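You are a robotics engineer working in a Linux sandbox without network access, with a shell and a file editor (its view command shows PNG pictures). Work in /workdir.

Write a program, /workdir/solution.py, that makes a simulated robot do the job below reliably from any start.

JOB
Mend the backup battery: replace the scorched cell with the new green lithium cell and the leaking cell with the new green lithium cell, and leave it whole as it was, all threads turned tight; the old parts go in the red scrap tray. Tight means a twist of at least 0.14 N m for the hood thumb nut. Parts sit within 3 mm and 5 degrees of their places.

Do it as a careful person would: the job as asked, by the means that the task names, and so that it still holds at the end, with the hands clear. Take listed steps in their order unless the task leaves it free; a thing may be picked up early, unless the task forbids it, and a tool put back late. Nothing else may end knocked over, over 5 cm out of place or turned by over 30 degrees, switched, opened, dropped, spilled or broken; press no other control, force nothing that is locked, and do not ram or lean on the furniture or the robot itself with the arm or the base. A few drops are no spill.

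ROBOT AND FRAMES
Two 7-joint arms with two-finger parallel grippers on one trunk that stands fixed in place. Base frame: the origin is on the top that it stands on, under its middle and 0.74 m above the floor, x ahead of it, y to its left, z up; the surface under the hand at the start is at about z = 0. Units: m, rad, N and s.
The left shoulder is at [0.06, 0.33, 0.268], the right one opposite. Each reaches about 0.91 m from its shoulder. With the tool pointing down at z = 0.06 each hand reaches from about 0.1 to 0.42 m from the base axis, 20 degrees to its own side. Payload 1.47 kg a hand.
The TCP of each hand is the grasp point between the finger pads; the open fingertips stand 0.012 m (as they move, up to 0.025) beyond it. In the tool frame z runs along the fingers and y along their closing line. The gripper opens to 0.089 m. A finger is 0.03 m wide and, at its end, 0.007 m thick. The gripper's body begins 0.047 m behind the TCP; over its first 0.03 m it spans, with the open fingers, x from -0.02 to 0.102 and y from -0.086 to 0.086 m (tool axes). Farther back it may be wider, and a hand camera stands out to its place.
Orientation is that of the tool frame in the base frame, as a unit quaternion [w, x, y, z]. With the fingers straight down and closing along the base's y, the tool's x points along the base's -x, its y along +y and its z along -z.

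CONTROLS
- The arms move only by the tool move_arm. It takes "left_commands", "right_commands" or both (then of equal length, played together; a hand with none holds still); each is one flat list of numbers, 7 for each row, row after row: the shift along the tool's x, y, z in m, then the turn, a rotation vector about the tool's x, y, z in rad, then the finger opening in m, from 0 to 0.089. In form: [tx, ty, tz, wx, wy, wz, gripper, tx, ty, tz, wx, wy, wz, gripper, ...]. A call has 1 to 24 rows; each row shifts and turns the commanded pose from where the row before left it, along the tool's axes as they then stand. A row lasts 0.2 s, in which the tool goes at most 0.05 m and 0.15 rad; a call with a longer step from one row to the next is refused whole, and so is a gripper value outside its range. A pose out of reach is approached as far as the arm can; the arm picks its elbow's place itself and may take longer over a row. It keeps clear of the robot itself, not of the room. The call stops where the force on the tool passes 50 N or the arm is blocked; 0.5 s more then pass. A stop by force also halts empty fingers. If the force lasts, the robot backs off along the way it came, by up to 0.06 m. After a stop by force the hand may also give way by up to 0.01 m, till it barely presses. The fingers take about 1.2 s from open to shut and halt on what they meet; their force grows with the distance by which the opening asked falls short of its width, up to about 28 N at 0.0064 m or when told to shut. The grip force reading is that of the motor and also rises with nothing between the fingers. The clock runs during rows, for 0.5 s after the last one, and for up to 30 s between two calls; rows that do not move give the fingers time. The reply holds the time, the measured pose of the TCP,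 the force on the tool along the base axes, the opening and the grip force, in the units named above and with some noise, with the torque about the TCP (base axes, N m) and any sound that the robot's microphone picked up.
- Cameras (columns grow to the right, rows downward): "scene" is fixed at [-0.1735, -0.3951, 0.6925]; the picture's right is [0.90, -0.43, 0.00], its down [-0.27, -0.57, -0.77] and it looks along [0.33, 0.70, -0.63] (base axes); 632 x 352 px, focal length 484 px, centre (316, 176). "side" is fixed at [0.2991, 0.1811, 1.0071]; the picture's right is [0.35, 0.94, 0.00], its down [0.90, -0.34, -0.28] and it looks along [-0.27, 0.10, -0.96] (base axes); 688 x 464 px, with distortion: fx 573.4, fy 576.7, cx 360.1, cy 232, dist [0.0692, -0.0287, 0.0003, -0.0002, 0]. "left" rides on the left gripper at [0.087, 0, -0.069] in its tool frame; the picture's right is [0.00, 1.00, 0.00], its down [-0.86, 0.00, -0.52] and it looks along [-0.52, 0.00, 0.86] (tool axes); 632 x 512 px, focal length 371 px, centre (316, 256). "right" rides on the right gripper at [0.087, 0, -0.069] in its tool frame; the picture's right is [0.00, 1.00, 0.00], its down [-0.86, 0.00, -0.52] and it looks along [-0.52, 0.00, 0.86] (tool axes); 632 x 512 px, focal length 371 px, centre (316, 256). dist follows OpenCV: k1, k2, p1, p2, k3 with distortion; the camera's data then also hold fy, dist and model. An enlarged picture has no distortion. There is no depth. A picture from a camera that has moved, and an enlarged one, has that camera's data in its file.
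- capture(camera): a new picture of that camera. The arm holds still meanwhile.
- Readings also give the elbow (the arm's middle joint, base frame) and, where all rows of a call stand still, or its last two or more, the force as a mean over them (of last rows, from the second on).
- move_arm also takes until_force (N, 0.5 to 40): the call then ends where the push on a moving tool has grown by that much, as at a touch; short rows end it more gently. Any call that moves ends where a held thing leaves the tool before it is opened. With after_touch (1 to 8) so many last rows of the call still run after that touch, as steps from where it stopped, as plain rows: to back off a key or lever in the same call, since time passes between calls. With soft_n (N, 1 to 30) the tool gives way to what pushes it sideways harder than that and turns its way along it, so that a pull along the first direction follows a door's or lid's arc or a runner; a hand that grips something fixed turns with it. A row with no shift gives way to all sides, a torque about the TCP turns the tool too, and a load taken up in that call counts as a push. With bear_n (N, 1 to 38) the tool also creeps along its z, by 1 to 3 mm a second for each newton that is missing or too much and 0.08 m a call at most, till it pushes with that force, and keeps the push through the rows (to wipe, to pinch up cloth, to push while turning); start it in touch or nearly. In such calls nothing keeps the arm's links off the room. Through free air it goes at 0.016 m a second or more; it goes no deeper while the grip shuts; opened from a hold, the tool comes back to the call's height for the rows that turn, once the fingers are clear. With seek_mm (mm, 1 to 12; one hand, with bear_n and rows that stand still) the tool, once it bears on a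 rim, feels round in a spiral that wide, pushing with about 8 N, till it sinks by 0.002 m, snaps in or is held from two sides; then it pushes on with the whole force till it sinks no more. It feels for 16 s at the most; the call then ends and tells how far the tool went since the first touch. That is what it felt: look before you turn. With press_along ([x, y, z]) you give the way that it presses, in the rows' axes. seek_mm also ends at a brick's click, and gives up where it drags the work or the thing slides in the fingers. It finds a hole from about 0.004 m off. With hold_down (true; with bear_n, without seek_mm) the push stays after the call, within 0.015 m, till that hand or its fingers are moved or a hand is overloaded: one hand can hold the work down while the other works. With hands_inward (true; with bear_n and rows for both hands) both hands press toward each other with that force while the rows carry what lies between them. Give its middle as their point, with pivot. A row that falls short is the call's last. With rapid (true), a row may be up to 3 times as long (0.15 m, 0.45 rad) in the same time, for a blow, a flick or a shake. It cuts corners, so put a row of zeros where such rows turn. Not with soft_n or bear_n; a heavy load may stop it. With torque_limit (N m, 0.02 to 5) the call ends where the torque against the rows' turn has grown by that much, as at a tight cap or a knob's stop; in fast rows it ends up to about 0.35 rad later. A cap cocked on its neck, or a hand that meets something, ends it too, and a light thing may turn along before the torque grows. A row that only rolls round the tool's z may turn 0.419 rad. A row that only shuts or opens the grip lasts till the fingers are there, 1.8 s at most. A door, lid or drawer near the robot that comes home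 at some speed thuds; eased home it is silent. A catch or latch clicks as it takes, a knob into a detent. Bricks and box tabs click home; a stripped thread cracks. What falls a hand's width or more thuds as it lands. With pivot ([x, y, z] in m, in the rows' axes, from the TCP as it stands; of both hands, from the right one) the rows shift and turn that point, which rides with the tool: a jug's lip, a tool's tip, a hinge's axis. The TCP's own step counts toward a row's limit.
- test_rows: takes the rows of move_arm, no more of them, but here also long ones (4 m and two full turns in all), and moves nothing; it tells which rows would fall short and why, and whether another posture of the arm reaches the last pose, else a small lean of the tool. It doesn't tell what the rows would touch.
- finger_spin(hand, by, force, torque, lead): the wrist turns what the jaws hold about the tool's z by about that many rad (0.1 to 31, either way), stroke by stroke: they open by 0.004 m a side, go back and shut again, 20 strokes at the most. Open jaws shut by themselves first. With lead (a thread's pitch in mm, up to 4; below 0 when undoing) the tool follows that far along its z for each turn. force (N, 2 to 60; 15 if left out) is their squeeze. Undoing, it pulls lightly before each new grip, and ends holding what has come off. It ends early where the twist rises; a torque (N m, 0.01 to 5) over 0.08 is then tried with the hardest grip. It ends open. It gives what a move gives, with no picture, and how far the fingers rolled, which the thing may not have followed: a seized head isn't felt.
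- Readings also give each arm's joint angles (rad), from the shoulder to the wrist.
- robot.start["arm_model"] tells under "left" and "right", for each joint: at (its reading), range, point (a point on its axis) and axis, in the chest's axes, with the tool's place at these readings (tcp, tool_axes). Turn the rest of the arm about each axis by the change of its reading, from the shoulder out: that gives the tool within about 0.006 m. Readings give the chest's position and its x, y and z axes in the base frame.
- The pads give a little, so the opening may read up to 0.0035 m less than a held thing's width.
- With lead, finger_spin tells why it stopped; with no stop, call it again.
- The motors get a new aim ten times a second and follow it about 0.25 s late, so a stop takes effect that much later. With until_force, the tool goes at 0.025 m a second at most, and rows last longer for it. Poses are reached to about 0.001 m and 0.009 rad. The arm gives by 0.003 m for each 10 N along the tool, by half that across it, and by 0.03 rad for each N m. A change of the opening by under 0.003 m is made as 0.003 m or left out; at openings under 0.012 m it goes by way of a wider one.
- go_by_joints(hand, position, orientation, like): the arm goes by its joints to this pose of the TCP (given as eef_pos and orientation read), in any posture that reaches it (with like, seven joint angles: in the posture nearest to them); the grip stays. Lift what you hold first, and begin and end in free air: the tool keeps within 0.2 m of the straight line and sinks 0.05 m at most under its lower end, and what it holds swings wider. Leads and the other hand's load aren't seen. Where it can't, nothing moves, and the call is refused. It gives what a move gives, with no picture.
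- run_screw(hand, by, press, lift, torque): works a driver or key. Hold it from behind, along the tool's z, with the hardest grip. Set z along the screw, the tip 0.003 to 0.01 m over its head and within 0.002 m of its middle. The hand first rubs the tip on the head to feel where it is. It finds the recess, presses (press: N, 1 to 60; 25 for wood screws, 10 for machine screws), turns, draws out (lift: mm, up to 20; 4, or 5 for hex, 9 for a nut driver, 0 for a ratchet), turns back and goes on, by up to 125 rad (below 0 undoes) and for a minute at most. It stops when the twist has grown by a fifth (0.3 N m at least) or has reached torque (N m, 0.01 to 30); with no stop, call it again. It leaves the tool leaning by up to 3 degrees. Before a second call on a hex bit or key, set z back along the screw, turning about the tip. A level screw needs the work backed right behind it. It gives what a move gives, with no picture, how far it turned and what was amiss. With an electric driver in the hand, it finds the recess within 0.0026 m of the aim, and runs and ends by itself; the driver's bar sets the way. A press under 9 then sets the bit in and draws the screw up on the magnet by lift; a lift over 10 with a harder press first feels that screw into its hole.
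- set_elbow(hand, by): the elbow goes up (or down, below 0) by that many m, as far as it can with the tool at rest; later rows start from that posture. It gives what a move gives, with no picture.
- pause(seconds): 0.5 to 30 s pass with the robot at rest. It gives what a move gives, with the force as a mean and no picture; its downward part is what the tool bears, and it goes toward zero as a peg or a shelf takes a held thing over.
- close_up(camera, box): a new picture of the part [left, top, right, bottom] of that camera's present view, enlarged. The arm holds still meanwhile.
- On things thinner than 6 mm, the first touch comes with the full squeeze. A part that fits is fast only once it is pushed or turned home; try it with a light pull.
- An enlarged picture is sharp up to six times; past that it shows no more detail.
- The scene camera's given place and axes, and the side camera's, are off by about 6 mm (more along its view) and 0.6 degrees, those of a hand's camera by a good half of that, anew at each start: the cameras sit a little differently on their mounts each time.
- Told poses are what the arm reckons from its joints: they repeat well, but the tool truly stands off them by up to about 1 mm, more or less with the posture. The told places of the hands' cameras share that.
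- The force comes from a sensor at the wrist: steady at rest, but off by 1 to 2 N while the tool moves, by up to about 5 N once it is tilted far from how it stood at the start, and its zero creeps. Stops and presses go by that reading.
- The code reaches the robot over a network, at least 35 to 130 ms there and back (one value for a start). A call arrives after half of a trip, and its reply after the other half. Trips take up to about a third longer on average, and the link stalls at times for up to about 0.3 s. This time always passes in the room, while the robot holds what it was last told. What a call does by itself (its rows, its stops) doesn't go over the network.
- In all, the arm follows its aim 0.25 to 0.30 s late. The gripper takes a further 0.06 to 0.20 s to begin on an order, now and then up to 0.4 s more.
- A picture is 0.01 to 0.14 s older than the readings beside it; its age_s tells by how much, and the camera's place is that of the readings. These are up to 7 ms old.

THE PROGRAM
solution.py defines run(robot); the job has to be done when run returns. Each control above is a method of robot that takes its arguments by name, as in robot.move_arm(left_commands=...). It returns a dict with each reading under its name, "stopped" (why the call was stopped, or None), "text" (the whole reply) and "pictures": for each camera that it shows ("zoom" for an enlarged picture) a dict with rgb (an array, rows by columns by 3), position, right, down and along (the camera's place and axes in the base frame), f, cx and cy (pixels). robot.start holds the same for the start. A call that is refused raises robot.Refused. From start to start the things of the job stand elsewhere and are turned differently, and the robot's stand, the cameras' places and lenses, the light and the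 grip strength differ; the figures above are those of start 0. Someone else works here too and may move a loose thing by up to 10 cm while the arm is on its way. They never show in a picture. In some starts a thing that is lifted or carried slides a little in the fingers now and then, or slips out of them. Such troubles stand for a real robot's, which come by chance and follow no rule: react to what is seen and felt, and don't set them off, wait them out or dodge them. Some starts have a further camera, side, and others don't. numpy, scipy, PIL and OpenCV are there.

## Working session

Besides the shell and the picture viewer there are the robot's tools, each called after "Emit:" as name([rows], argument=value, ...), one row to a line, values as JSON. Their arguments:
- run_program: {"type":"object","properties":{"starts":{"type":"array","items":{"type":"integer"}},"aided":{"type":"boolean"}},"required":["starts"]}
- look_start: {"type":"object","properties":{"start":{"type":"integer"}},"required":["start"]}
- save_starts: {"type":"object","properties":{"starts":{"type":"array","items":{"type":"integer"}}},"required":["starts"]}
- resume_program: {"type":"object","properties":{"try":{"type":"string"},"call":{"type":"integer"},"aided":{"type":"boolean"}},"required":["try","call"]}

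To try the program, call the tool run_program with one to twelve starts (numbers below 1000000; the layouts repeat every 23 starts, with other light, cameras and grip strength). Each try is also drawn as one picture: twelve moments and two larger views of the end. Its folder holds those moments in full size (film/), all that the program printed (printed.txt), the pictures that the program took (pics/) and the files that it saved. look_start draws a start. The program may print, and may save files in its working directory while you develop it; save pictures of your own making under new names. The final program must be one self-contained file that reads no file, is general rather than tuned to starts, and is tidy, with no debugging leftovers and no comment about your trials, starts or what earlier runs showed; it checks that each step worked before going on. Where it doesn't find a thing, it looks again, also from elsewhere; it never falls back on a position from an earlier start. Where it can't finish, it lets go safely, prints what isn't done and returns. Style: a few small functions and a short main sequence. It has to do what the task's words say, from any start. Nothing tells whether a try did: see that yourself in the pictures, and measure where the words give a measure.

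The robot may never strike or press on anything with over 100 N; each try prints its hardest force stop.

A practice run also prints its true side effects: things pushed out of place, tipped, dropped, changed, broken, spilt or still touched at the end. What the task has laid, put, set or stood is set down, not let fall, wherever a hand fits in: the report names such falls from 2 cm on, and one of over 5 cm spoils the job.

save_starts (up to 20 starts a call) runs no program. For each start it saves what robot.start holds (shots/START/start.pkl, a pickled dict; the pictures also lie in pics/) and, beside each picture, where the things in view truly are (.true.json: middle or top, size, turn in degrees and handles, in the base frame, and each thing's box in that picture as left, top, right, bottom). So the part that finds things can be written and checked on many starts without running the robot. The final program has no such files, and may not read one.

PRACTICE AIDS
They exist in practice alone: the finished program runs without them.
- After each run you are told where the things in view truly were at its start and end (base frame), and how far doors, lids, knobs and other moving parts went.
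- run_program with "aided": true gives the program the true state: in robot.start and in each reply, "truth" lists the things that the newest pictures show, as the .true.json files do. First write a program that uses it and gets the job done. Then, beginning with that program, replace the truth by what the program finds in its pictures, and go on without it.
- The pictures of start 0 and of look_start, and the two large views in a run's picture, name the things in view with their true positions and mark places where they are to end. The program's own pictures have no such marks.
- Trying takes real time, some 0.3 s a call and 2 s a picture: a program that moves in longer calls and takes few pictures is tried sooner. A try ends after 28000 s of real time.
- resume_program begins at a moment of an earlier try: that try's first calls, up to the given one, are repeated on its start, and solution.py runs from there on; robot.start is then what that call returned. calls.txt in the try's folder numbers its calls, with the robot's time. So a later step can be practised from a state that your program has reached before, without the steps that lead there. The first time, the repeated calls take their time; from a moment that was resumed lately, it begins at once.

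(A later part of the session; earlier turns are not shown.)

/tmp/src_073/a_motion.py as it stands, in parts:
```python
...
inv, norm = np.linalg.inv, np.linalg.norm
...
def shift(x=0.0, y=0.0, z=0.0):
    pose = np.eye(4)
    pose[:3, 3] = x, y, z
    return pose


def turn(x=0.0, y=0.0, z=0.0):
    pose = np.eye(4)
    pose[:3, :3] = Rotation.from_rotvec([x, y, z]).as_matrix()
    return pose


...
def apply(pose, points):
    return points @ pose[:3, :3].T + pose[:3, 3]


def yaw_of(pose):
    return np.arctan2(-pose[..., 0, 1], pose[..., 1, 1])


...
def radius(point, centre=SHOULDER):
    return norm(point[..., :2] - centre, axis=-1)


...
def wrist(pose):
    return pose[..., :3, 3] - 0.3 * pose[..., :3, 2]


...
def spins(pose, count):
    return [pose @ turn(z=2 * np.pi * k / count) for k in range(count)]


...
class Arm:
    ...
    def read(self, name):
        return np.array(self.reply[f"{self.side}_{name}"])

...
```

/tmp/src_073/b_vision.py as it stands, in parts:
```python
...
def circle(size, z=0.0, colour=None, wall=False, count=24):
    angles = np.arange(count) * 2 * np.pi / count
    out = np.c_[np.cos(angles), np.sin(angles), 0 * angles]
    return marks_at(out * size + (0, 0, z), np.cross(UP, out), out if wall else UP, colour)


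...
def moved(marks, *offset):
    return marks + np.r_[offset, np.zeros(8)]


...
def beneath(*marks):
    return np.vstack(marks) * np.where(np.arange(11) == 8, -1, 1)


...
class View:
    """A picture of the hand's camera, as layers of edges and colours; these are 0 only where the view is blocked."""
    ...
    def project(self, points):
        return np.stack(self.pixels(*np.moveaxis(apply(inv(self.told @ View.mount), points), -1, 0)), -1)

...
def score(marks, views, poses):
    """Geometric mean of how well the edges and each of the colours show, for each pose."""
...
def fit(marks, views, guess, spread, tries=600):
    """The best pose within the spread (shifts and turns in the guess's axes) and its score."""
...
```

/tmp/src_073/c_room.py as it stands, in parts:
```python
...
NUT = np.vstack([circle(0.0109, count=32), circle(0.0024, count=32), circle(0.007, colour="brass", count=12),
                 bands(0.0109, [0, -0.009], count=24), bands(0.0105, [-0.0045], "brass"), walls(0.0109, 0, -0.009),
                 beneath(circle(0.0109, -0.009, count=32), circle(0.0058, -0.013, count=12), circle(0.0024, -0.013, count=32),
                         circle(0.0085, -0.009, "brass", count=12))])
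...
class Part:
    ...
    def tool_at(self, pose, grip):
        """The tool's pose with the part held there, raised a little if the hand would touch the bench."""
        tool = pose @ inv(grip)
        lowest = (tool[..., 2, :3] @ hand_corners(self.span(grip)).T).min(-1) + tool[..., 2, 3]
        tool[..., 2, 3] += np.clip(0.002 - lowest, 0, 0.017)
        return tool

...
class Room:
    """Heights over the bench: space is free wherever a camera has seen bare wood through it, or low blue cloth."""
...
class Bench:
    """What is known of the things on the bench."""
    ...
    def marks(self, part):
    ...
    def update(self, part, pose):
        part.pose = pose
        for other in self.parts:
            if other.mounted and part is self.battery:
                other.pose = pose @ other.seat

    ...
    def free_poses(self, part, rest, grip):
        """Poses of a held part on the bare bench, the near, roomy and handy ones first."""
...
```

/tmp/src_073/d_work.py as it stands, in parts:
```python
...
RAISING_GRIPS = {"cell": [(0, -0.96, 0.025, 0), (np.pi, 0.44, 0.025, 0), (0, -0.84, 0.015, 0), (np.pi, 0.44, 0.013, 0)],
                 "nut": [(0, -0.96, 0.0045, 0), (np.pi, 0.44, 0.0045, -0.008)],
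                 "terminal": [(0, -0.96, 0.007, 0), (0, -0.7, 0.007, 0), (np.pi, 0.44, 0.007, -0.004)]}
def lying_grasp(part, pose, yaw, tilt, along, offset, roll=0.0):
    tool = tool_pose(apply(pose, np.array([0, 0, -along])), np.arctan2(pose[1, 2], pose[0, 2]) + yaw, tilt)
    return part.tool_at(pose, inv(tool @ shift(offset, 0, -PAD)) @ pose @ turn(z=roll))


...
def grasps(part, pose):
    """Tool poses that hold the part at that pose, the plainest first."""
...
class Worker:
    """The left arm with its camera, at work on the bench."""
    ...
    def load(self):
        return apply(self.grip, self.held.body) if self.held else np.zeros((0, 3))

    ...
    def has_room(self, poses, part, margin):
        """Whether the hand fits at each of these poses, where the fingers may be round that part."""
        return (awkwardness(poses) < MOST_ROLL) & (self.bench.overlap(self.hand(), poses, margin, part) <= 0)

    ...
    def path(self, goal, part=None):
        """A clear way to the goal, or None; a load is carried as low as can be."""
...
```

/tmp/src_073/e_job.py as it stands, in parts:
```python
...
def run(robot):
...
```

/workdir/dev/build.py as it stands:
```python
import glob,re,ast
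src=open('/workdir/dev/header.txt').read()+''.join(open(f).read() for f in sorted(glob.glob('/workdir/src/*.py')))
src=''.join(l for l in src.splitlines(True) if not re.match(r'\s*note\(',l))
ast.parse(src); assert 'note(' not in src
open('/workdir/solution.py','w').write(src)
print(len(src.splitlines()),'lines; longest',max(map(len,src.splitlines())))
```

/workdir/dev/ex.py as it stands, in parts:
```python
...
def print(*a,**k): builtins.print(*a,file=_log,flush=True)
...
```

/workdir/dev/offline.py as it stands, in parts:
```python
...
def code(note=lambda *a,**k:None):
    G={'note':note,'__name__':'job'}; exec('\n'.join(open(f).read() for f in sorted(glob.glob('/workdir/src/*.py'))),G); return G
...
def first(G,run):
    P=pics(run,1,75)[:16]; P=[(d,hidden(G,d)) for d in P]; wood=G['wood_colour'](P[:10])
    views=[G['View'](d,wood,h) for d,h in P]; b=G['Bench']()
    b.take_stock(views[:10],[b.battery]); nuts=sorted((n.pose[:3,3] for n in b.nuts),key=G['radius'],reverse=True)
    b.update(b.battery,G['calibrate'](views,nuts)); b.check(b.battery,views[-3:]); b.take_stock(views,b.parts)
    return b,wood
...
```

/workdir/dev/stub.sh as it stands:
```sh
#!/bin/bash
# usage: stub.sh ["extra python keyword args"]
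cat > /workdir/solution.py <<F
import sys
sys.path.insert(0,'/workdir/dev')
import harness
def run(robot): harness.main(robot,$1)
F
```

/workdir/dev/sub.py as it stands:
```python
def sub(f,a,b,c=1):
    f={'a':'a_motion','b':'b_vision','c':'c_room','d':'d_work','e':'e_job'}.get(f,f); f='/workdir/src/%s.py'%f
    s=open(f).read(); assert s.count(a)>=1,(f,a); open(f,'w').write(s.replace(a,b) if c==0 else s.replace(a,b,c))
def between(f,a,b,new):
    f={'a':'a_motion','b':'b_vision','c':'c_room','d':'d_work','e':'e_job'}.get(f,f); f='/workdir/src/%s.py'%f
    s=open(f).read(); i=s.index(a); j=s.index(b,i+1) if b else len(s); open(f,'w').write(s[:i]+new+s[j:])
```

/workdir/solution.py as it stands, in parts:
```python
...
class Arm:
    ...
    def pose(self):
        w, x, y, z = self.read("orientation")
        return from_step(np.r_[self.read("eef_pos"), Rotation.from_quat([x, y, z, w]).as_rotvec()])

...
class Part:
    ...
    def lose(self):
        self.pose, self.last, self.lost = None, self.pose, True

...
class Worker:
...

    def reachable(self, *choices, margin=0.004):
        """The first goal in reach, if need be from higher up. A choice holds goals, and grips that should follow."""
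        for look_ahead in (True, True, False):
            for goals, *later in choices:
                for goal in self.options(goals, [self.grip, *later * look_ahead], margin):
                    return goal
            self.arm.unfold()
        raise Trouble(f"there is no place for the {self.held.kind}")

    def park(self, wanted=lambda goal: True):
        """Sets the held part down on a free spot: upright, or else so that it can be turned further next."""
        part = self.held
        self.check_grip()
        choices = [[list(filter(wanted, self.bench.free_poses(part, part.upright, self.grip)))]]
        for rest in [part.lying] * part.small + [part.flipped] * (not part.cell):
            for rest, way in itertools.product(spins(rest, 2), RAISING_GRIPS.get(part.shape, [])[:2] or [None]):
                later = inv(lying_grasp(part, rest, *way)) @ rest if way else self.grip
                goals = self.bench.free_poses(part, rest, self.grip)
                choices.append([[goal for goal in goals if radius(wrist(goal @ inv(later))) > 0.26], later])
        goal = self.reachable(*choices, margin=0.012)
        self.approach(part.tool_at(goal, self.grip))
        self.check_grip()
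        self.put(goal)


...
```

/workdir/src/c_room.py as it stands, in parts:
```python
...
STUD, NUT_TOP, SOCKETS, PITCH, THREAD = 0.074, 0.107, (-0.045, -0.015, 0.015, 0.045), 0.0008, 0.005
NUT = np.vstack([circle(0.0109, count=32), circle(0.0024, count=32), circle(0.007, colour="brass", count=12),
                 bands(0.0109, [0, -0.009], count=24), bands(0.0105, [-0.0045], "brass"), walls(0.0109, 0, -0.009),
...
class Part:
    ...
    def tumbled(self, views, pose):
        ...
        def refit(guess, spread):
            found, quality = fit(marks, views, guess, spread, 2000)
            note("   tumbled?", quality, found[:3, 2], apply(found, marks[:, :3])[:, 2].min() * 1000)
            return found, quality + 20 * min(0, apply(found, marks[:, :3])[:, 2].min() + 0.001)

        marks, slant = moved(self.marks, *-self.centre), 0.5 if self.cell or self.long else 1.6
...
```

View /tmp/m.png

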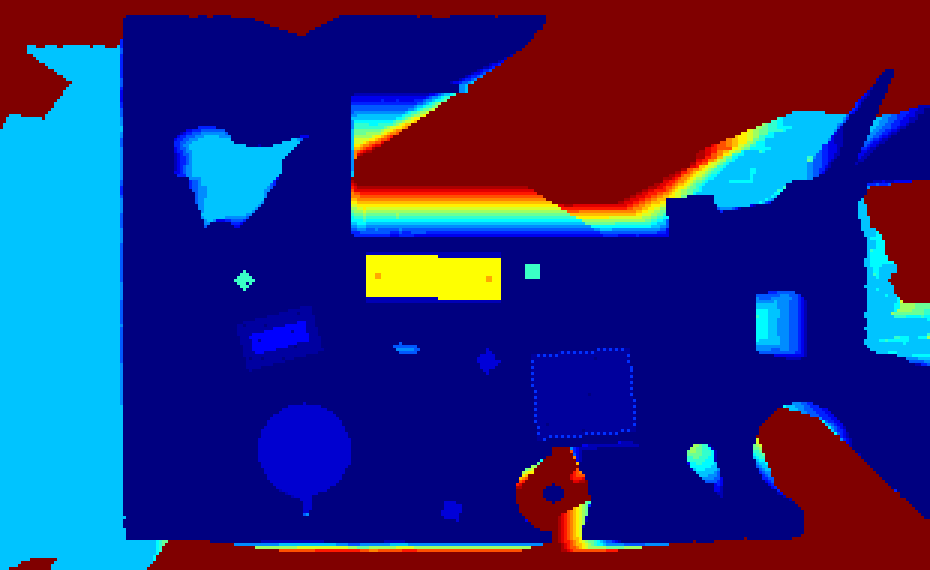

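```bash
cd /workdir && cat > /tmp/t2.py <<'E'
import sys; sys.path.insert(0,'/workdir/dev')
from offline import *
import pickle,itertools
G=code(); globals().update({k:v for k,v in G.items() if not k.startswith('__')})
s=pickle.load(open('/tmp/st178.pk','rb')); b=Bench(); b.room=Room([]); b.room.heights=s['h']
for q,d in zip(b.parts,s['parts']): q.pose,q.mounted,q.seat,q.lost=d['pose'],d['mounted'],d['seat'],d['lost']
w=Worker.__new__(Worker); w.bench=b; w.margin=0.004; w.arm=types.SimpleNamespace(opening=0.038)
part=b.nuts[1]; part.pose=shift(0.26,0.05,0)@turn(x=np.pi)
tool=grasps(part,part.pose)[0]; w.held=part; w.grip=inv(tool)@part.pose
print(w.grip.round(3))
for name,rest0 in (('lying',part.lying),('flipped',part.flipped)):
  for rest,way in itertools.product(spins(rest0,2),RAISING_GRIPS['nut'][:2]):
    later=inv(lying_grasp(part,rest,*way))@rest
    goals=b.free_poses(part,rest,w.grip); n0=len(goals)
    goals=[g for g in goals if radius(wrist(g@inv(later)))>0.26]; n1=len(goals)
    goals=np.reshape(goals,(-1,4,4)); c=[]
    for grip in (w.grip,later):
        if len(goals): goals=goals[w.has_room(part.tool_at(goals,grip),part,0.012)]
        c.append(len(goals))
    print(name,way,(rest@inv(w.grip))[2,:3].round(2),n0,n1,c,[ (g[:2,3].round(2).tolist(),round(np.degrees(yaw_of(g@inv(w.grip))))) for g in goals[::max(1,len(goals)//6)]])
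E
time python3 /tmp/t2.py
```

```text
[[-0.148  0.554 -0.819 -0.017]
 [-0.966 -0.259 -0.    -0.   ]
 [-0.212  0.791  0.574  0.026]
 [ 0.     0.     0.     1.   ]]
lying (0, -0.96, 0.0045, 0) [0.15 0.97 0.21] 0 0 [0, 0] []
lying (3.141592653589793, 0.44, 0.0045, -0.008) [0.15 0.97 0.21] 0 0 [0, 0] []
lying (0, -0.96, 0.0045, 0) [-0.15 -0.97 -0.21] 0 0 [0, 0] []
lying (3.141592653589793, 0.44, 0.0045, -0.008) [-0.15 -0.97 -0.21] 0 0 [0, 0] []
flipped (0, -0.96, 0.0045, 0) [ 0.82  0.   -0.57] 3050 1707 [9, 0] []
flipped (3.141592653589793, 0.44, 0.0045, -0.008) [ 0.82  0.   -0.57] 3050 2028 [9, 0] []
flipped (0, -0.96, 0.0045, 0) [ 0.82 -0.   -0.57] 3050 1705 [19, 0] []
flipped (3.141592653589793, 0.44, 0.0045, -0.008) [ 0.82 -0.   -0.57] 3050 2048 [19, 2] [([0.28, -0.06], -105), ([0.28, -0.07], -105)]
real	0m1.608s
user	0m1.753s
sys	0m0.036s
```

```bash
cd /workdir && python3 - <<'E'
s=open('/tmp/t2.py').read()
s=s.replace("print(w.grip.round(3))","askew=np.arctan2(-w.grip[1,0],w.grip[1,1]); w.grip=w.grip@turn(z=askew-np.pi*round(askew/np.pi)); print(w.grip.round(3))")
s=s.replace("for name,rest0 in (('lying',part.lying),('flipped',part.flipped)):","for name,rest0,margin in (('lying',part.lying,0.012),('lying',part.lying,0.004),('flipped',part.flipped,0.012)):").replace("part,0.012)]","part,margin)]")
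open('/tmp/t2.py','w').write(s)
E
python3 /tmp/t2.py
```

```text
[[-0.574  0.    -0.819 -0.017]
 [-0.    -1.    -0.    -0.   ]
 [-0.819  0.     0.574  0.026]
 [ 0.     0.     0.     1.   ]]
lying (0, -0.96, 0.0045, 0) [0.57 0.   0.82] 0 0 [0, 0] []
lying (3.141592653589793, 0.44, 0.0045, -0.008) [0.57 0.   0.82] 0 0 [0, 0] []
lying (0, -0.96, 0.0045, 0) [-0.57 -0.   -0.82] 5802 3423 [47, 0] []
lying (3.141592653589793, 0.44, 0.0045, -0.008) [-0.57 -0.   -0.82] 5802 3222 [83, 1] [([0.23, -0.09], 135)]
lying (0, -0.96, 0.0045, 0) [0.57 0.   0.82] 0 0 [0, 0] []
lying (3.141592653589793, 0.44, 0.0045, -0.008) [0.57 0.   0.82] 0 0 [0, 0] []
lying (0, -0.96, 0.0045, 0) [-0.57 -0.   -0.82] 5802 3423 [123, 0] []
lying (3.141592653589793, 0.44, 0.0045, -0.008) [-0.57 -0.   -0.82] 5802 3222 [157, 3] [([0.23, -0.08], 135), ([0.23, -0.09], 135), ([0.22, -0.09], 135)]
flipped (0, -0.96, 0.0045, 0) [ 0.82 -0.   -0.57] 3044 2933 [10, 0] []
flipped (3.141592653589793, 0.44, 0.0045, -0.008) [ 0.82 -0.   -0.57] 3044 2363 [9, 0] []
flipped (0, -0.96, 0.0045, 0) [ 0.82 -0.   -0.57] 3044 3044 [10, 10] [([0.03, 0.1], 0), ([0.03, 0.11], 0), ([0.28, -0.07], -112), ([0.02, 0.11], 0), ([0.03, 0.12], 0), ([0.02, 0.12], 0), ([0.01, 0.12], 0), ([-0.0, 0.12], 0), ([0.01, 0.14], 0), ([-0.0, 0.14], 0)]
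flipped (3.141592653589793, 0.44, 0.0045, -0.008) [ 0.82 -0.   -0.57] 3044 2533 [1, 1] [([0.28, -0.07], -112)]
```

```bash
cd /workdir && PYTHONPATH=dev:$PYTHONPATH python3 - <<'E'
from sub import *
sub('d','''    def reachable(self, *choices, margin=0.004):''','''    def reachable(self, *choices, margins=(0.004,)):''')
sub('d','''            for goals, *later in choices:
                for goal in self.options''','''            for (goals, *later), margin in itertools.product(choices, margins):
                for goal in self.options''')
sub('d','''        for rest in [part.lying] * part.small + [part.flipped] * (not part.cell):
            for rest, way in itertools.product(spins(rest, 2), RAISING_GRIPS.get(part.shape, [])[:2] or [None]):
                later = inv(lying_grasp(part, rest, *way)) @ rest if way else self.grip
                goals = self.bench.free_poses(part, rest, self.grip)
                choices.append([[goal for goal in goals if radius(wrist(goal @ inv(later))) > 0.26], later])
        goal = self.reachable(*choices, margin=0.012)
''','''        for rest in spins(part.lying, 2) * part.small + spins(part.flipped, 2) * (not part.cell):
            goals = self.bench.free_poses(part, rest, self.grip)
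            for way in RAISING_GRIPS.get(part.shape, [])[:2]:
                later = inv(lying_grasp(part, rest, *way)) @ rest
                choices.append([[goal for goal in goals if radius(wrist(goal @ inv(later))) > 0.26], later])
            if part.long or rest[2, 2] > part.pose[2, 2] + 0.5:
                choices.append([goals])
        goal = self.reachable(*choices, margins=(0.012, 0.005))
''')
E
grep -n "margin=" src/*.py | grep reachable
cat >> dev/harness.py <<'E'

def from_pics(run,todo):
    """Resumes a try of the built program: the first survey is redone from its pictures."""
    def patch(G):
        import offline
        def mend(w):
            w.bench,w.wood=offline.first(G,run); b=w.bench; w.arm.opening=float(w.arm.read('gripper_width'))
            for p in b.nuts+b.spares: p.mounted=False; p.lose()
            G['attempt'](w,G['Worker'].survey)
            for p in b.nuts: G['attempt'](w,G['take_off'],p) if p.pose[2,2]<0.99 else None
        G['mend']=mend
    return patch
E
sed -n '726,742p' runs/073_start178/calls.txt | tr '\n' ';'; dev/stub.sh "patch=harness.from_pics('073_start178',None)"; cat solution.py
```

```text
726 1023.4 s move_arm;727 1024.8 s move_arm;728 1025.9 s move_arm;729 1029.4 s move_arm;730 1030.6 s move_arm;731 1032.9 s move_arm;732 1033.0 s capture;733 1034.1 s move_arm;734 1035.7 s move_arm;735 1041.3 s move_arm;736 1043.1 s move_arm;737 1044.8 s move_arm;738 1045.0 s test_rows;739 1045.0 s test_rows;740 1045.2 s test_rows;741 1045.3 s test_rows;742 1045.4 s test_rows;import sys
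sys.path.insert(0,'/workdir/dev')
import harness
def run(robot): harness.main(robot,patch=harness.from_pics('073_start178',None))
```

Emit:
resume_program(try="073_start178", call=735)

```text
start 178: the program ran to its end; ended at 1214 s after 77 calls; force stops 0; side effects: none; picture: runs/074_start178/film.png
truly, at the start (base frame, m): backup battery base middle [0.288, 0.159, 0.054], turned -91.0 degrees; green lithium cell middle [0.289, 0.204, 0.043], turned -91.0 degrees; green lithium cell middle [0.192, 0.228, 0.009], turned 118.0 degrees; green lithium cell middle [0.288, 0.144, 0.043], turned -91.0 degrees; green lithium cell middle [0.241, 0.288, 0.009], turned 16.0 degrees; grey battery hood middle [0.288, 0.159, 0.082], turned -91.0 degrees; hood thumb nut middle [0.289, 0.233, 0.1], turned -91.0 degrees; hood thumb nut middle [0.287, 0.085, 0.1], turned -91.0 degrees; scorched cell middle [0.288, 0.174, 0.043], turned -91.0 degrees; leaking cell middle [0.287, 0.114, 0.043], turned -91.0 degrees; red scrap tray top [0.135, -0.041, 0.004], turned -176.0 degrees; battery leaflet middle [0.438, 0.058, 0.133], turned -90.0 degrees; blue cloth middle [0.431, 0.425, 0.022], its own corners [[0.35, 0.464, 0.009], [0.375, 0.434, 0.001], [0.477, 0.326, 0.001], [0.423, 0.507, 0.006]], 21% lying open; new cell holder middle [0.209, 0.365, 0.01], turned -74.0 degrees; six pole terminal middle [0.192, 0.194, 0.011], turned -95.0 degrees; teal t-shirt middle [0.479, -0.283, 0.035], its own corners (two of the hem, then the upper outer ends) [[0.56, -0.288, 0.002], [0.484, -0.306, 0.001], [0.463, -0.185, 0.001], [0.54, -0.356, 0.003]], the middle of its top edge [0.387, -0.231, 0.002], 17% lying open
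truly, at the end (base frame, m): backup battery base middle [0.288, 0.159, 0.054], turned -91.0 degrees; green lithium cell middle [0.289, 0.204, 0.043], turned -91.0 degrees; green lithium cell middle [0.284, 0.412, 0.033], turned -44.0 degrees; green lithium cell middle [0.288, 0.144, 0.043], turned -91.0 degrees; green lithium cell middle [0.296, 0.027, 0.033], turned 174.0 degrees; grey battery hood middle [0.289, 0.158, 0.083], turned -91.0 degrees; hood thumb nut middle [0.033, 0.099, 0.007], turned -93.0 degrees; hood thumb nut middle [0.176, 0.087, 0.007], turned 81.0 degrees; scorched cell middle [0.288, 0.174, 0.043], turned -91.0 degrees; leaking cell middle [0.287, 0.114, 0.043], turned -91.0 degrees; red scrap tray top [0.135, -0.041, 0.004], turned -176.0 degrees; folded teal t-shirt middle [0.293, -0.511, 0.031], turned -89.0 degrees; folded teal t-shirt middle [0.301, -0.506, 0.01], turned -91.0 degrees; six pole terminal middle [0.192, 0.194, 0.011], turned -95.0 degrees; red scrap tray middle [0.135, -0.041, 0.014], turned 4.0 degrees; relay box middle [0.228, -0.298, 0.013], turned -90.0 degrees
The battery is mended.
```

```bash
cd /workdir && grep -v "^#" runs/074_start178/log.txt | cut -c1-220 | tail -30; grep -n "capture" runs/073_start178/calls.txt | awk '$2>940 && $2<1050' | tr '\n' ';'
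```

```text
confirm nut 0.501 [0.0919 0.0710 0.0606] [-0.0228 0.1363 0.0002] -120.463
find new cell (284 413 33 up1.0: 0.46) (296 28 32 up1.0: 0.33) (284 409 39 up1.0: 0.24) (284 411 53 up1.0: 0.17) (296 28 43 up1.0: 0.16) (287 415 32 up0.9: 0.14) (285 406 32 up0.7: 0.09) (285 426 8 up0.0: 0.09) (284 427 
   tumbled? 0.519 [0.00 0.00 1.00] 0.761
   tumbled? 0.523 [0.01 -0.01 1.00] 0.620
confirm new cell 0.519 [0.0048 0.0522 0.0764] [0.2839 0.4129 0.0658] -76.628
find new cell (296 28 32 up1.0: 0.33) (297 28 44 up1.0: 0.16) (296 28 61 up1.0: 0.11) (296 26 29 up0.9: 0.10) (321 32 17 up-0.3: 0.09) (303 29 35 up0.8: 0.09) (297 40 19 up0.5: 0.08) (307 30 26 up0.6: 0.07) (309 34 11 up
   tumbled? 0.402 [0.00 0.00 1.00] -0.059
   tumbled? 0.402 [0.00 -0.01 1.00] -0.075
confirm new cell 0.402 [0.0000 0.0000 0.0000] [0.2960 0.0280 0.0649] 37.858
rss 367 cpu 54
===== take off nut 0 @38
   tumbled? 0.683 [-0.00 -0.00 -1.00] 2.355
   tumbled? 0.684 [0.00 0.01 -1.00] 2.318
   tumbled? 0.712 [-0.00 0.00 1.00] 1.039
   tumbled? 0.712 [-0.00 -0.01 1.00] 0.880
confirm nut 0.712 [-0.02 0.01 13.81] [-0.0228 0.1363 0.0140] 59.537
   (1 tests failed; last: left hand would fall short: row 8 (row 8: the arm would meet the robot's body; short by 0.054 m and 0.0 rad; another posture of the arm reaches the last pose))
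   arrived [-1.13 -0.10 -0.82 -2.62 3.95 0.57]
   between 0.396
   tumbled? 0.637 [-0.00 0.00 1.00] -1.025
   tumbled? 0.637 [-0.01 0.00 1.00] -1.036
   tumbled? 0.659 [0.00 -0.00 -1.00] 0.550
   tumbled? 0.660 [0.00 0.01 -1.00] 0.414
confirm nut 0.636 [0.36 0.03 -2.06] [-0.0224 0.1363 0.0120] 59.537
   grip nut 0.493 0.516 [0.29 0.81 3.79]
   grip nut 0.424 0.457 [-5.10 0.05 13.23]
   arrived [-0.74 -0.58 -0.71 -4.94 -1.21 3.62]
   lower True 1.076
confirm nut 0.624 [3.55 -0.39 -0.50] [0.0362 0.0998 0.0125] 7.054
rss 367 cpu 56
678:678 941.8 s capture;683:683 945.4 s capture;686:686 948.5 s capture;689:689 951.7 s capture;697:697 969.1 s capture;700:700 972.7 s capture;709:709 993.8 s capture;718:718 1005.2 s capture;723:723 1011.9 s capture;732:732 1033.0 s capture;
```

```bash
cd /workdir && cat dev/load.py dev/show.py | head -60; grep -n "capture" runs/074_start178/log.txt | tail -12 | tr '\n' ' '; grep -c "tumbled" runs/*/log.txt | grep -v ":0" | wc -l
```

```text
import pickle,glob,sys,numpy as np,cv2,json
def shot(f):
    d=pickle.load(open(f,'rb')); d['file']=f; d['n']=int(f[-8:-4])
    if 'png' in d['pic']: d['pic']['rgb']=cv2.imdecode(d['pic']['png'],1)
    return d
def shots(run,lo=0,hi=99999):
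    return [shot(f) for f in sorted(glob.glob(f'/workdir/runs/{run}/data/*.pkl')) if lo<=int(f[-8:-4])<=hi]
def source(*names):
    return '\n'.join(open(f).read() for f in sorted(glob.glob('/workdir/src/*.py')) if not names or f.split('/')[-1][0] in names)
def pic(path):
    p=json.load(open(path+'.json')); p={k:(np.array(v) if isinstance(v,list) else v) for k,v in p.items()}
    p['rgb']=cv2.imread(path+'.png')[...,::-1].copy(); return p
"""usage: show.py RUN:n RUN:n ... : logged captures (harness numbering), nearest at or before n; optional :x,y,z,size crop"""
import sys; sys.path.insert(0,'/workdir/dev')
from load import *
out=[]
for a in sys.argv[1:]:
    t=a.split(':'); run,n=t[0],int(t[1]); d=shots(run,n-12,n)[-1]; p=d['pic']; im=p['rgb'][...,::-1].copy()
    if len(t)>2:
        x,y,z,s=map(float,t[2].split(',')); q=np.array([x,y,z])-p['position']; Z=q@p['along']; u,v=p['f']*q@np.array(p['right'])/Z+p['cx'],p['f']*q@np.array(p['down'])/Z+p['cy']; r=p['f']*s/Z
        k=500/(2*r); im=cv2.warpAffine(im,np.array([[k,0,250-k*u],[0,k,202-k*v]]),(500,405),flags=cv2.INTER_CUBIC)
    im=cv2.resize(im,(500,405),interpolation=cv2.INTER_AREA); cv2.putText(im,'%s #%d'%(run[-3:],d['n']),(4,16),0,0.55,(0,255,255),2); out.append(im)
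while len(out)%3: out.append(out[0]*0)
cv2.imwrite('/tmp/m.png',np.vstack([np.hstack(out[i:i+3]) for i in range(0,len(out),3)]))
37:#26 capture 39:#29 capture 41:#32 capture 43:#35 capture 45:#38 capture 75:#43 capture 77:#46 capture 79:#49 capture 93:#59 capture 102:#62 capture 105:#66 capture 115:#74 capture 77
```

```bash
cd /workdir && P=-0.0228,0.1363,0.007,0.025; python3 dev/show.py 074_start178:43:$P 074_start178:46:$P 074_start178:49:$P 074_start178:59:$P 074_start178:62:$P 074_start178:74:0.034,0.0998,0.007,0.025
```

```text
(no output)
```

View /tmp/m.png

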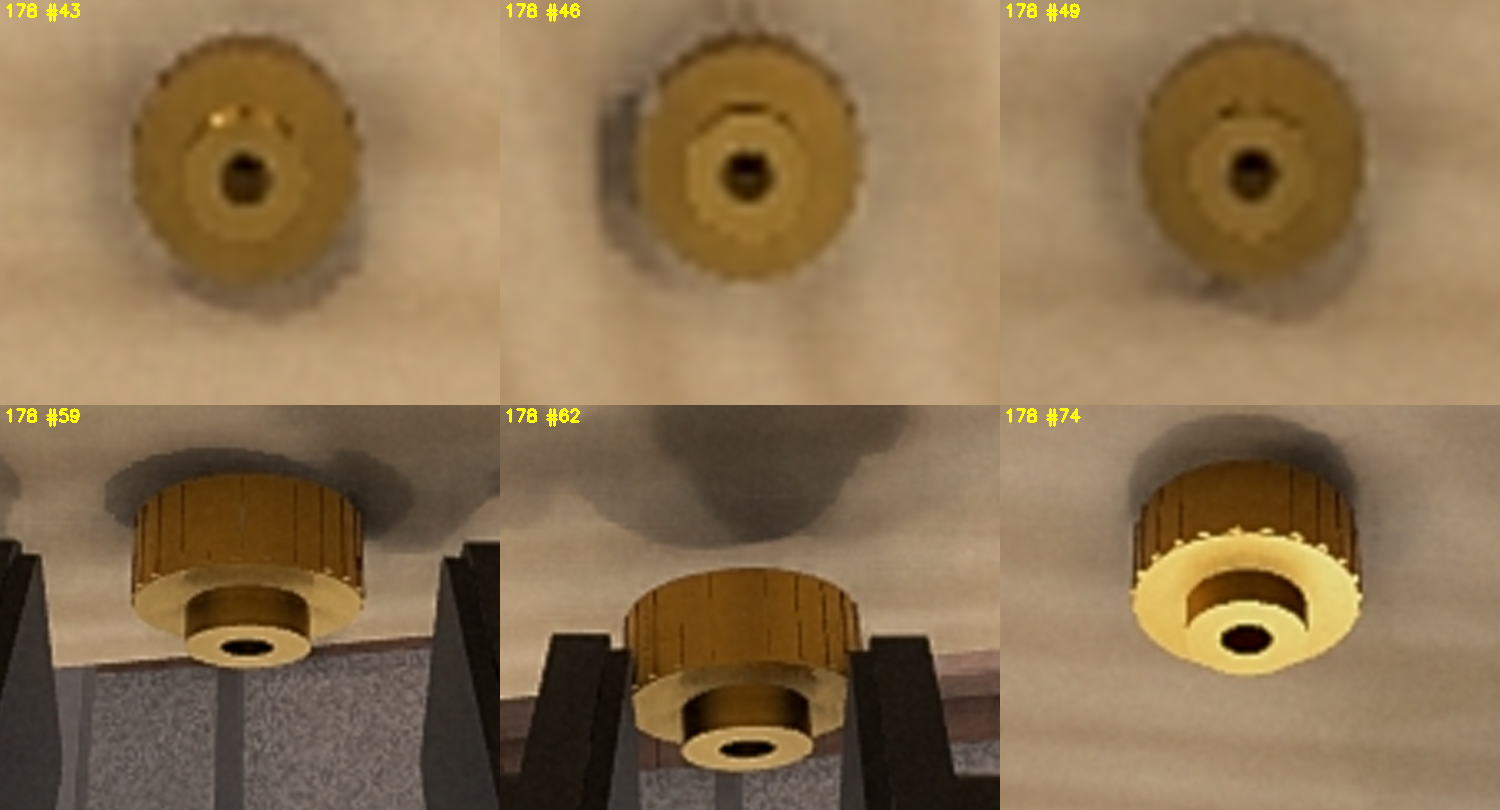

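```bash
cd /workdir && nproc && cat > /tmp/collar.py <<'E'
import sys,os; os.environ['OMP_NUM_THREADS']='1'; os.environ['OPENBLAS_NUM_THREADS']='1'; sys.path.insert(0,'/workdir/dev')
from load import *
import offline, multiprocessing as mp
cv2.setNumThreads(1)
G=offline.code(); globals().update({k:v for k,v in G.items() if not k.startswith('__')})
COL=beneath(circle(0.0058,-0.013))
def one(run):
    out=[]; group=[]; files=sorted(glob.glob(run+'/data/*.pkl')); cnt={}
    for f in files:
        d=pickle.load(open(f,'rb')); st=d['state']
        if not st or st.get('wood') is None or 'png' not in d['pic']: continue
        for i,(k,pose,mounted,seat) in enumerate(st['parts']):
            if k!='nut' or mounted or pose is None or st['held'] is not None or abs(pose[2,2])<0.95 or pose[2,3]>0.02: continue
            p=d['pic']; q=pose[:3,3]-p['position']; Z=q@p['along']
            if Z<0.05 or Z>0.27 or abs(q@np.array(p['right']))/Z>0.3 or abs(q@np.array(p['down']))/Z>0.3: continue
            up=pose[2,2]>0; cnt[up]=cnt.get(up,0)+1
            if cnt[up]>(4 if up else 12): continue
            p['rgb']=cv2.imdecode(p['png'],1); View.mount=st['mount']; v=View(p,st['wood'],[])
            r=[]
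            for base in (shift(*pose[:2,3],0.013),shift(*pose[:2,3],0)@turn(x=np.pi)):
                P,s=fit(NUT,[v],base,(0.004,0.004,0.002,0,0,0),400); r.append(s)
            c=score(COL,[v],P[None])[0]
            u=v.project(apply(P,np.array([0,0,-0.0065]))); rr=p['f']*0.018/Z; kk=40/rr
            im=cv2.warpAffine(p['rgb'],np.array([[kk,0,40-kk*u[0]],[0,kk,40-kk*u[1]]]),(80,80),flags=cv2.INTER_CUBIC)
            out.append(dict(run=run[-12:],n=int(f[-8:-4]),up=up,su=r[0],sf=r[1],c=c,Z=Z,ang=np.degrees(np.arccos(-q[2]/np.linalg.norm(q))),im=im))
    return out
runs=[r for r in sorted(glob.glob('/workdir/runs/0[4-7]*')) if os.path.exists(r+'/log.txt') and 'tumbled' in open(r+'/log.txt').read()]
with mp.Pool(4) as P: res=sum(P.map(one,runs,1),[])
pickle.dump(res,open('/tmp/collar.pk','wb')); print(len(runs),len(res),sum(not r['up'] for r in res))
E
time python3 /tmp/collar.py && python3 - <<'E'
import pickle,numpy as np,cv2
R=[r for r in pickle.load(open('/tmp/collar.pk','rb')) if max(r['su'],r['sf'])>0.4]
R.sort(key=lambda r:-r['c']); T=[]
for r in R[:216]:
    im=np.vstack([r['im'][...,::-1],np.zeros((14,80,3),np.uint8)]).copy(); cv2.putText(im,'%.2f %+.2f'%(r['c'],r['sf']-r['su']),(1,91),0,0.38,(0,255,0) if r['up'] else (0,255,255),1); T.append(im)
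while len(T)%18: T.append(T[0]*0)
cv2.imwrite('/tmp/m.png',np.vstack([np.hstack(T[i:i+18]) for i in range(0,len(T),18)])); print(len(R))
E
```

```text
2
55 175 29
167
real	0m12.748s
user	0m16.576s
sys	0m4.661s
```

View /tmp/m.png

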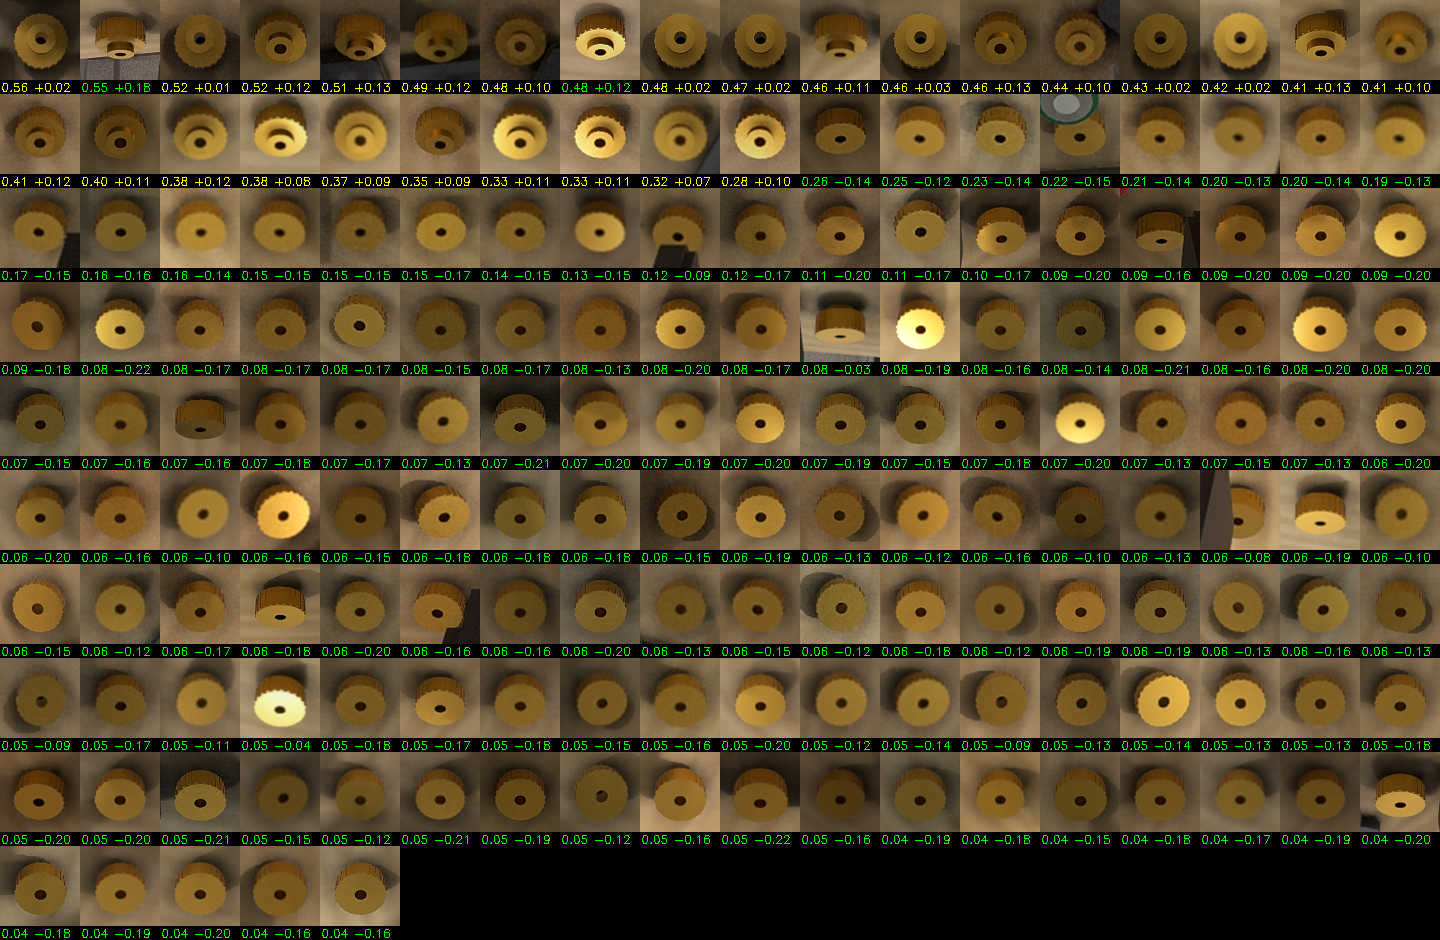

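```bash
cd /workdir && PYTHONPATH=dev:$PYTHONPATH python3 - <<'E'
from sub import *
sub('c','''NUT = np.vstack([circle(0.0109, count=32)''','''COLLAR = beneath(circle(0.0058, -0.013))
NUT = np.vstack([circle(0.0109, count=32)''')
sub('c','''            return found, quality + 20 * min(0, apply(found, marks[:, :3])[:, 2].min() + 0.001)
''','''            if self.kind == "nut":
                quality += 0.2 * score(moved(COLLAR, *-self.centre), views, found[None])[0]
            return found, quality + 20 * min(0, apply(found, marks[:, :3])[:, 2].min() + 0.001)
''')
E
```

```text
(no output)
```

Emit:
resume_program(try="073_start178", call=735)

```text
start 178: the program ran to its end; ended at 1455 s after 238 calls; force stops 0; side effects: none; picture: runs/075_start178/film.png
truly, at the start (base frame, m): backup battery base middle [0.288, 0.159, 0.054], turned -91.0 degrees; green lithium cell middle [0.289, 0.204, 0.043], turned -91.0 degrees; green lithium cell middle [0.192, 0.228, 0.009], turned 118.0 degrees; green lithium cell middle [0.288, 0.144, 0.043], turned -91.0 degrees; green lithium cell middle [0.241, 0.288, 0.009], turned 16.0 degrees; grey battery hood middle [0.288, 0.159, 0.082], turned -91.0 degrees; hood thumb nut middle [0.289, 0.233, 0.1], turned -91.0 degrees; hood thumb nut middle [0.287, 0.085, 0.1], turned -91.0 degrees; scorched cell middle [0.288, 0.174, 0.043], turned -91.0 degrees; leaking cell middle [0.287, 0.114, 0.043], turned -91.0 degrees; red scrap tray top [0.135, -0.041, 0.004], turned -176.0 degrees; battery leaflet middle [0.438, 0.058, 0.133], turned -90.0 degrees; blue cloth middle [0.431, 0.425, 0.022], its own corners [[0.35, 0.464, 0.009], [0.375, 0.434, 0.001], [0.477, 0.326, 0.001], [0.423, 0.507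, 0.006]], 21% lying open; new cell holder middle [0.209, 0.365, 0.01], turned -74.0 degrees; six pole terminal middle [0.192, 0.194, 0.011], turned -95.0 degrees; teal t-shirt middle [0.479, -0.283, 0.035], its own corners (two of the hem, then the upper outer ends) [[0.56, -0.288, 0.002], [0.484, -0.306, 0.001], [0.463, -0.185, 0.001], [0.54, -0.356, 0.003]], the middle of its top edge [0.387, -0.231, 0.002], 17% lying open
truly, at the end (base frame, m): backup battery base middle [0.288, 0.159, 0.054], turned -91.0 degrees; green lithium cell middle [0.289, 0.204, 0.043], turned -91.0 degrees; green lithium cell middle [0.284, 0.412, 0.033], turned -44.0 degrees; green lithium cell middle [0.288, 0.144, 0.043], turned -91.0 degrees; green lithium cell middle [0.296, 0.027, 0.033], turned 174.0 degrees; grey battery hood middle [0.289, 0.158, 0.083], turned -91.0 degrees; hood thumb nut middle [0.248, -0.02, 0.007], turned -179.0 degrees; hood thumb nut middle [0.176, 0.087, 0.007], turned 81.0 degrees; scorched cell middle [0.288, 0.174, 0.043], turned -91.0 degrees; leaking cell middle [0.287, 0.114, 0.043], turned -91.0 degrees; red scrap tray top [0.135, -0.041, 0.004], turned -176.0 degrees; battery leaflet middle [0.438, 0.058, 0.133], turned -90.0 degrees; folded teal t-shirt middle [0.293, -0.511, 0.031], turned -89.0 degrees; red scrap tray middle [0.135, -0.041, 0.014], turned 4.0 degrees; folded teal t-shirt middle [0.301, -0.506, 0.01], turned -91.0 degrees; relay box middle [0.228, -0.298, 0.013], turned -90.0 degrees
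take off nut: the nut has left the fingers
take off nut: the fingers missed the nut
The battery is mended.
```

```bash
cd /workdir && grep -v "^#\|tests failed" runs/075_start178/log.txt | cut -c1-160 | sed -n '/===== take off/,$p' | grep -v "tumbled\|arrived"| head -90
```

```text
===== take off nut 0 @38
confirm nut 0.709 [0.17 -0.12 1.31] [-0.0227 0.1361 0.0013] -120.894
   between 0.715
confirm nut 0.705 [0.1042 -0.2991 0.1023] [-0.0226 0.1358 0.0014] -120.894
   grip nut 0.739 0.740 [1.70 0.02 -2.23]
   grip nut 0.666 0.666 [-0.50 0.04 -1.87]
   lower True -1.844
confirm nut 0.743 [-0.26 1.49 0.50] [0.2178 -0.0867 0.0115] -37.310
confirm nut 0.699 [-0.92 0.94 -1.05] [0.2169 -0.0858 0.0104] -36.444
   between 0.336
confirm nut 0.616 [0.0198 -0.1260 0.1527] [0.2169 -0.0859 0.0106] -36.520
   grip nut 0.572 0.572 [-0.2584 0.0922 0.1849]
TROUBLE the nut has left the fingers 
===== take off nut 1 @105
in seat? nut 0.081 [-6.10 -5.90 6.00]
in seat? nut 0.080 [3.94 4.42 -3.45]
confirm battery 0.505 [0.3374 -0.0662 0.1670] [0.2884 0.1592 0.0001] 89.349
confirm tray 0.774 [0.1903 -0.2313 0.1042] [0.1335 -0.0401 0.0264] -175.538
confirm holder 0.715 [0.0741 -0.1063 -0.0006] [0.2075 0.3652 0.0192] -74.729
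confirm nut 0.681 [0.0650 -0.0227 0.0086] [0.1760 0.0880 0.0133] 41.763
confirm new cell 0.528 [-0.1187 0.1018 -0.1460] [0.2839 0.4129 0.0654] 140.471
confirm new cell 0.413 [0.0463 -0.0495 0.5019] [0.2959 0.0278 0.0653] 103.283
find nut (275 -39 7 up1.0: 0.54)
confirm nut 0.606 [-0.0047 0.0058 0.0014] [0.2747 -0.0388 0.0131] 63.233
find new cell (296 28 33 up1.0: 0.34) (298 28 43 up1.0: 0.16) (299 35 34 up1.0: 0.11) (301 31 38 up0.9: 0.10) (288 29 35 up1.0: 0.09) (319 30 20 up-0.6: 0.09) (
confirm new cell 0.414 [0.0066 0.0092 -0.0065] [0.2960 0.0280 0.0653] 61.315
confirm nut 0.774 [0.2612 -0.5986 0.2521] [0.2750 -0.0394 0.0134] 63.233
   between 0.064
confirm nut 0.600 [-0.0062 -0.0112 0.0134] [0.2750 -0.0394 0.0134] 63.233
TROUBLE the fingers missed the nut 
===== take off nut 2 @162
in seat? nut 0.077 [4.70 0.17 -6.00]
in seat? nut 0.084 [4.12 3.26 -6.00]
confirm battery 0.487 [-0.0483 -0.0124 0.2620] [0.2883 0.1592 0.0004] 89.112
confirm tray 0.753 [0.0604 0.2120 0.2173] [0.1336 -0.0399 0.0266] -175.785
confirm holder 0.710 [0.1580 0.0786 -0.0487] [0.2076 0.3653 0.0191] -74.598
confirm nut 0.677 [0.0989 -0.1021 0.5451] [0.1761 0.0879 0.0139] 41.763
confirm nut -0.067 [1.36 -20.13 -22.09] [0.2763 -0.0595 -0.0087] -116.767
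confirm new cell 0.510 [-0.0194 0.0728 -0.0369] [0.2838 0.4130 0.0653] 140.471
confirm new cell 0.411 [-0.0428 -0.1095 -0.0595] [0.2959 0.0279 0.0653] 61.315
find nut (242 -131 6 up1.0: 0.57) (242 -131 8 up-1.0: 0.51) (242 -131 9 up-1.0: 0.51) (244 -125 16 up1.0: 0.27)
confirm nut 0.640 [0.0155 -0.0017 0.0186] [0.2420 -0.1309 0.0130] 72.053
find new cell (296 28 33 up1.0: 0.34) (297 29 45 up1.0: 0.15) (295 28 60 up1.0: 0.15) (294 35 36 up1.0: 0.11) (303 35 35 up0.9: 0.10) (301 24 40 up0.9: 0.10) (2
confirm new cell 0.412 [0.0002 0.0018 -0.0080] [0.2960 0.0279 0.0653] 35.153
confirm nut 0.716 [0.2289 -0.2148 -0.2770] [0.2423 -0.1311 0.0127] 72.053
   between 0.746
confirm nut 0.708 [0.2527 -0.0772 0.1440] [0.2425 -0.1312 0.0128] 72.053
   grip nut 0.792 0.792 [0.73 -0.58 -1.24]
   grip nut 0.768 0.768 [0.74 -0.66 -1.06]
   lower True -0.459
confirm nut 0.759 [0.4190 -0.3969 0.5000] [0.2485 -0.0204 0.0135] 94.570
rss 370 cpu 124
```

```bash
cd /workdir && python3 dev/build.py && cp solution.py /tmp/solution_076.py && rm -rf /tmp/src_076 && cp -r src /tmp/src_076
```

```text
1543 lines; longest 129
```

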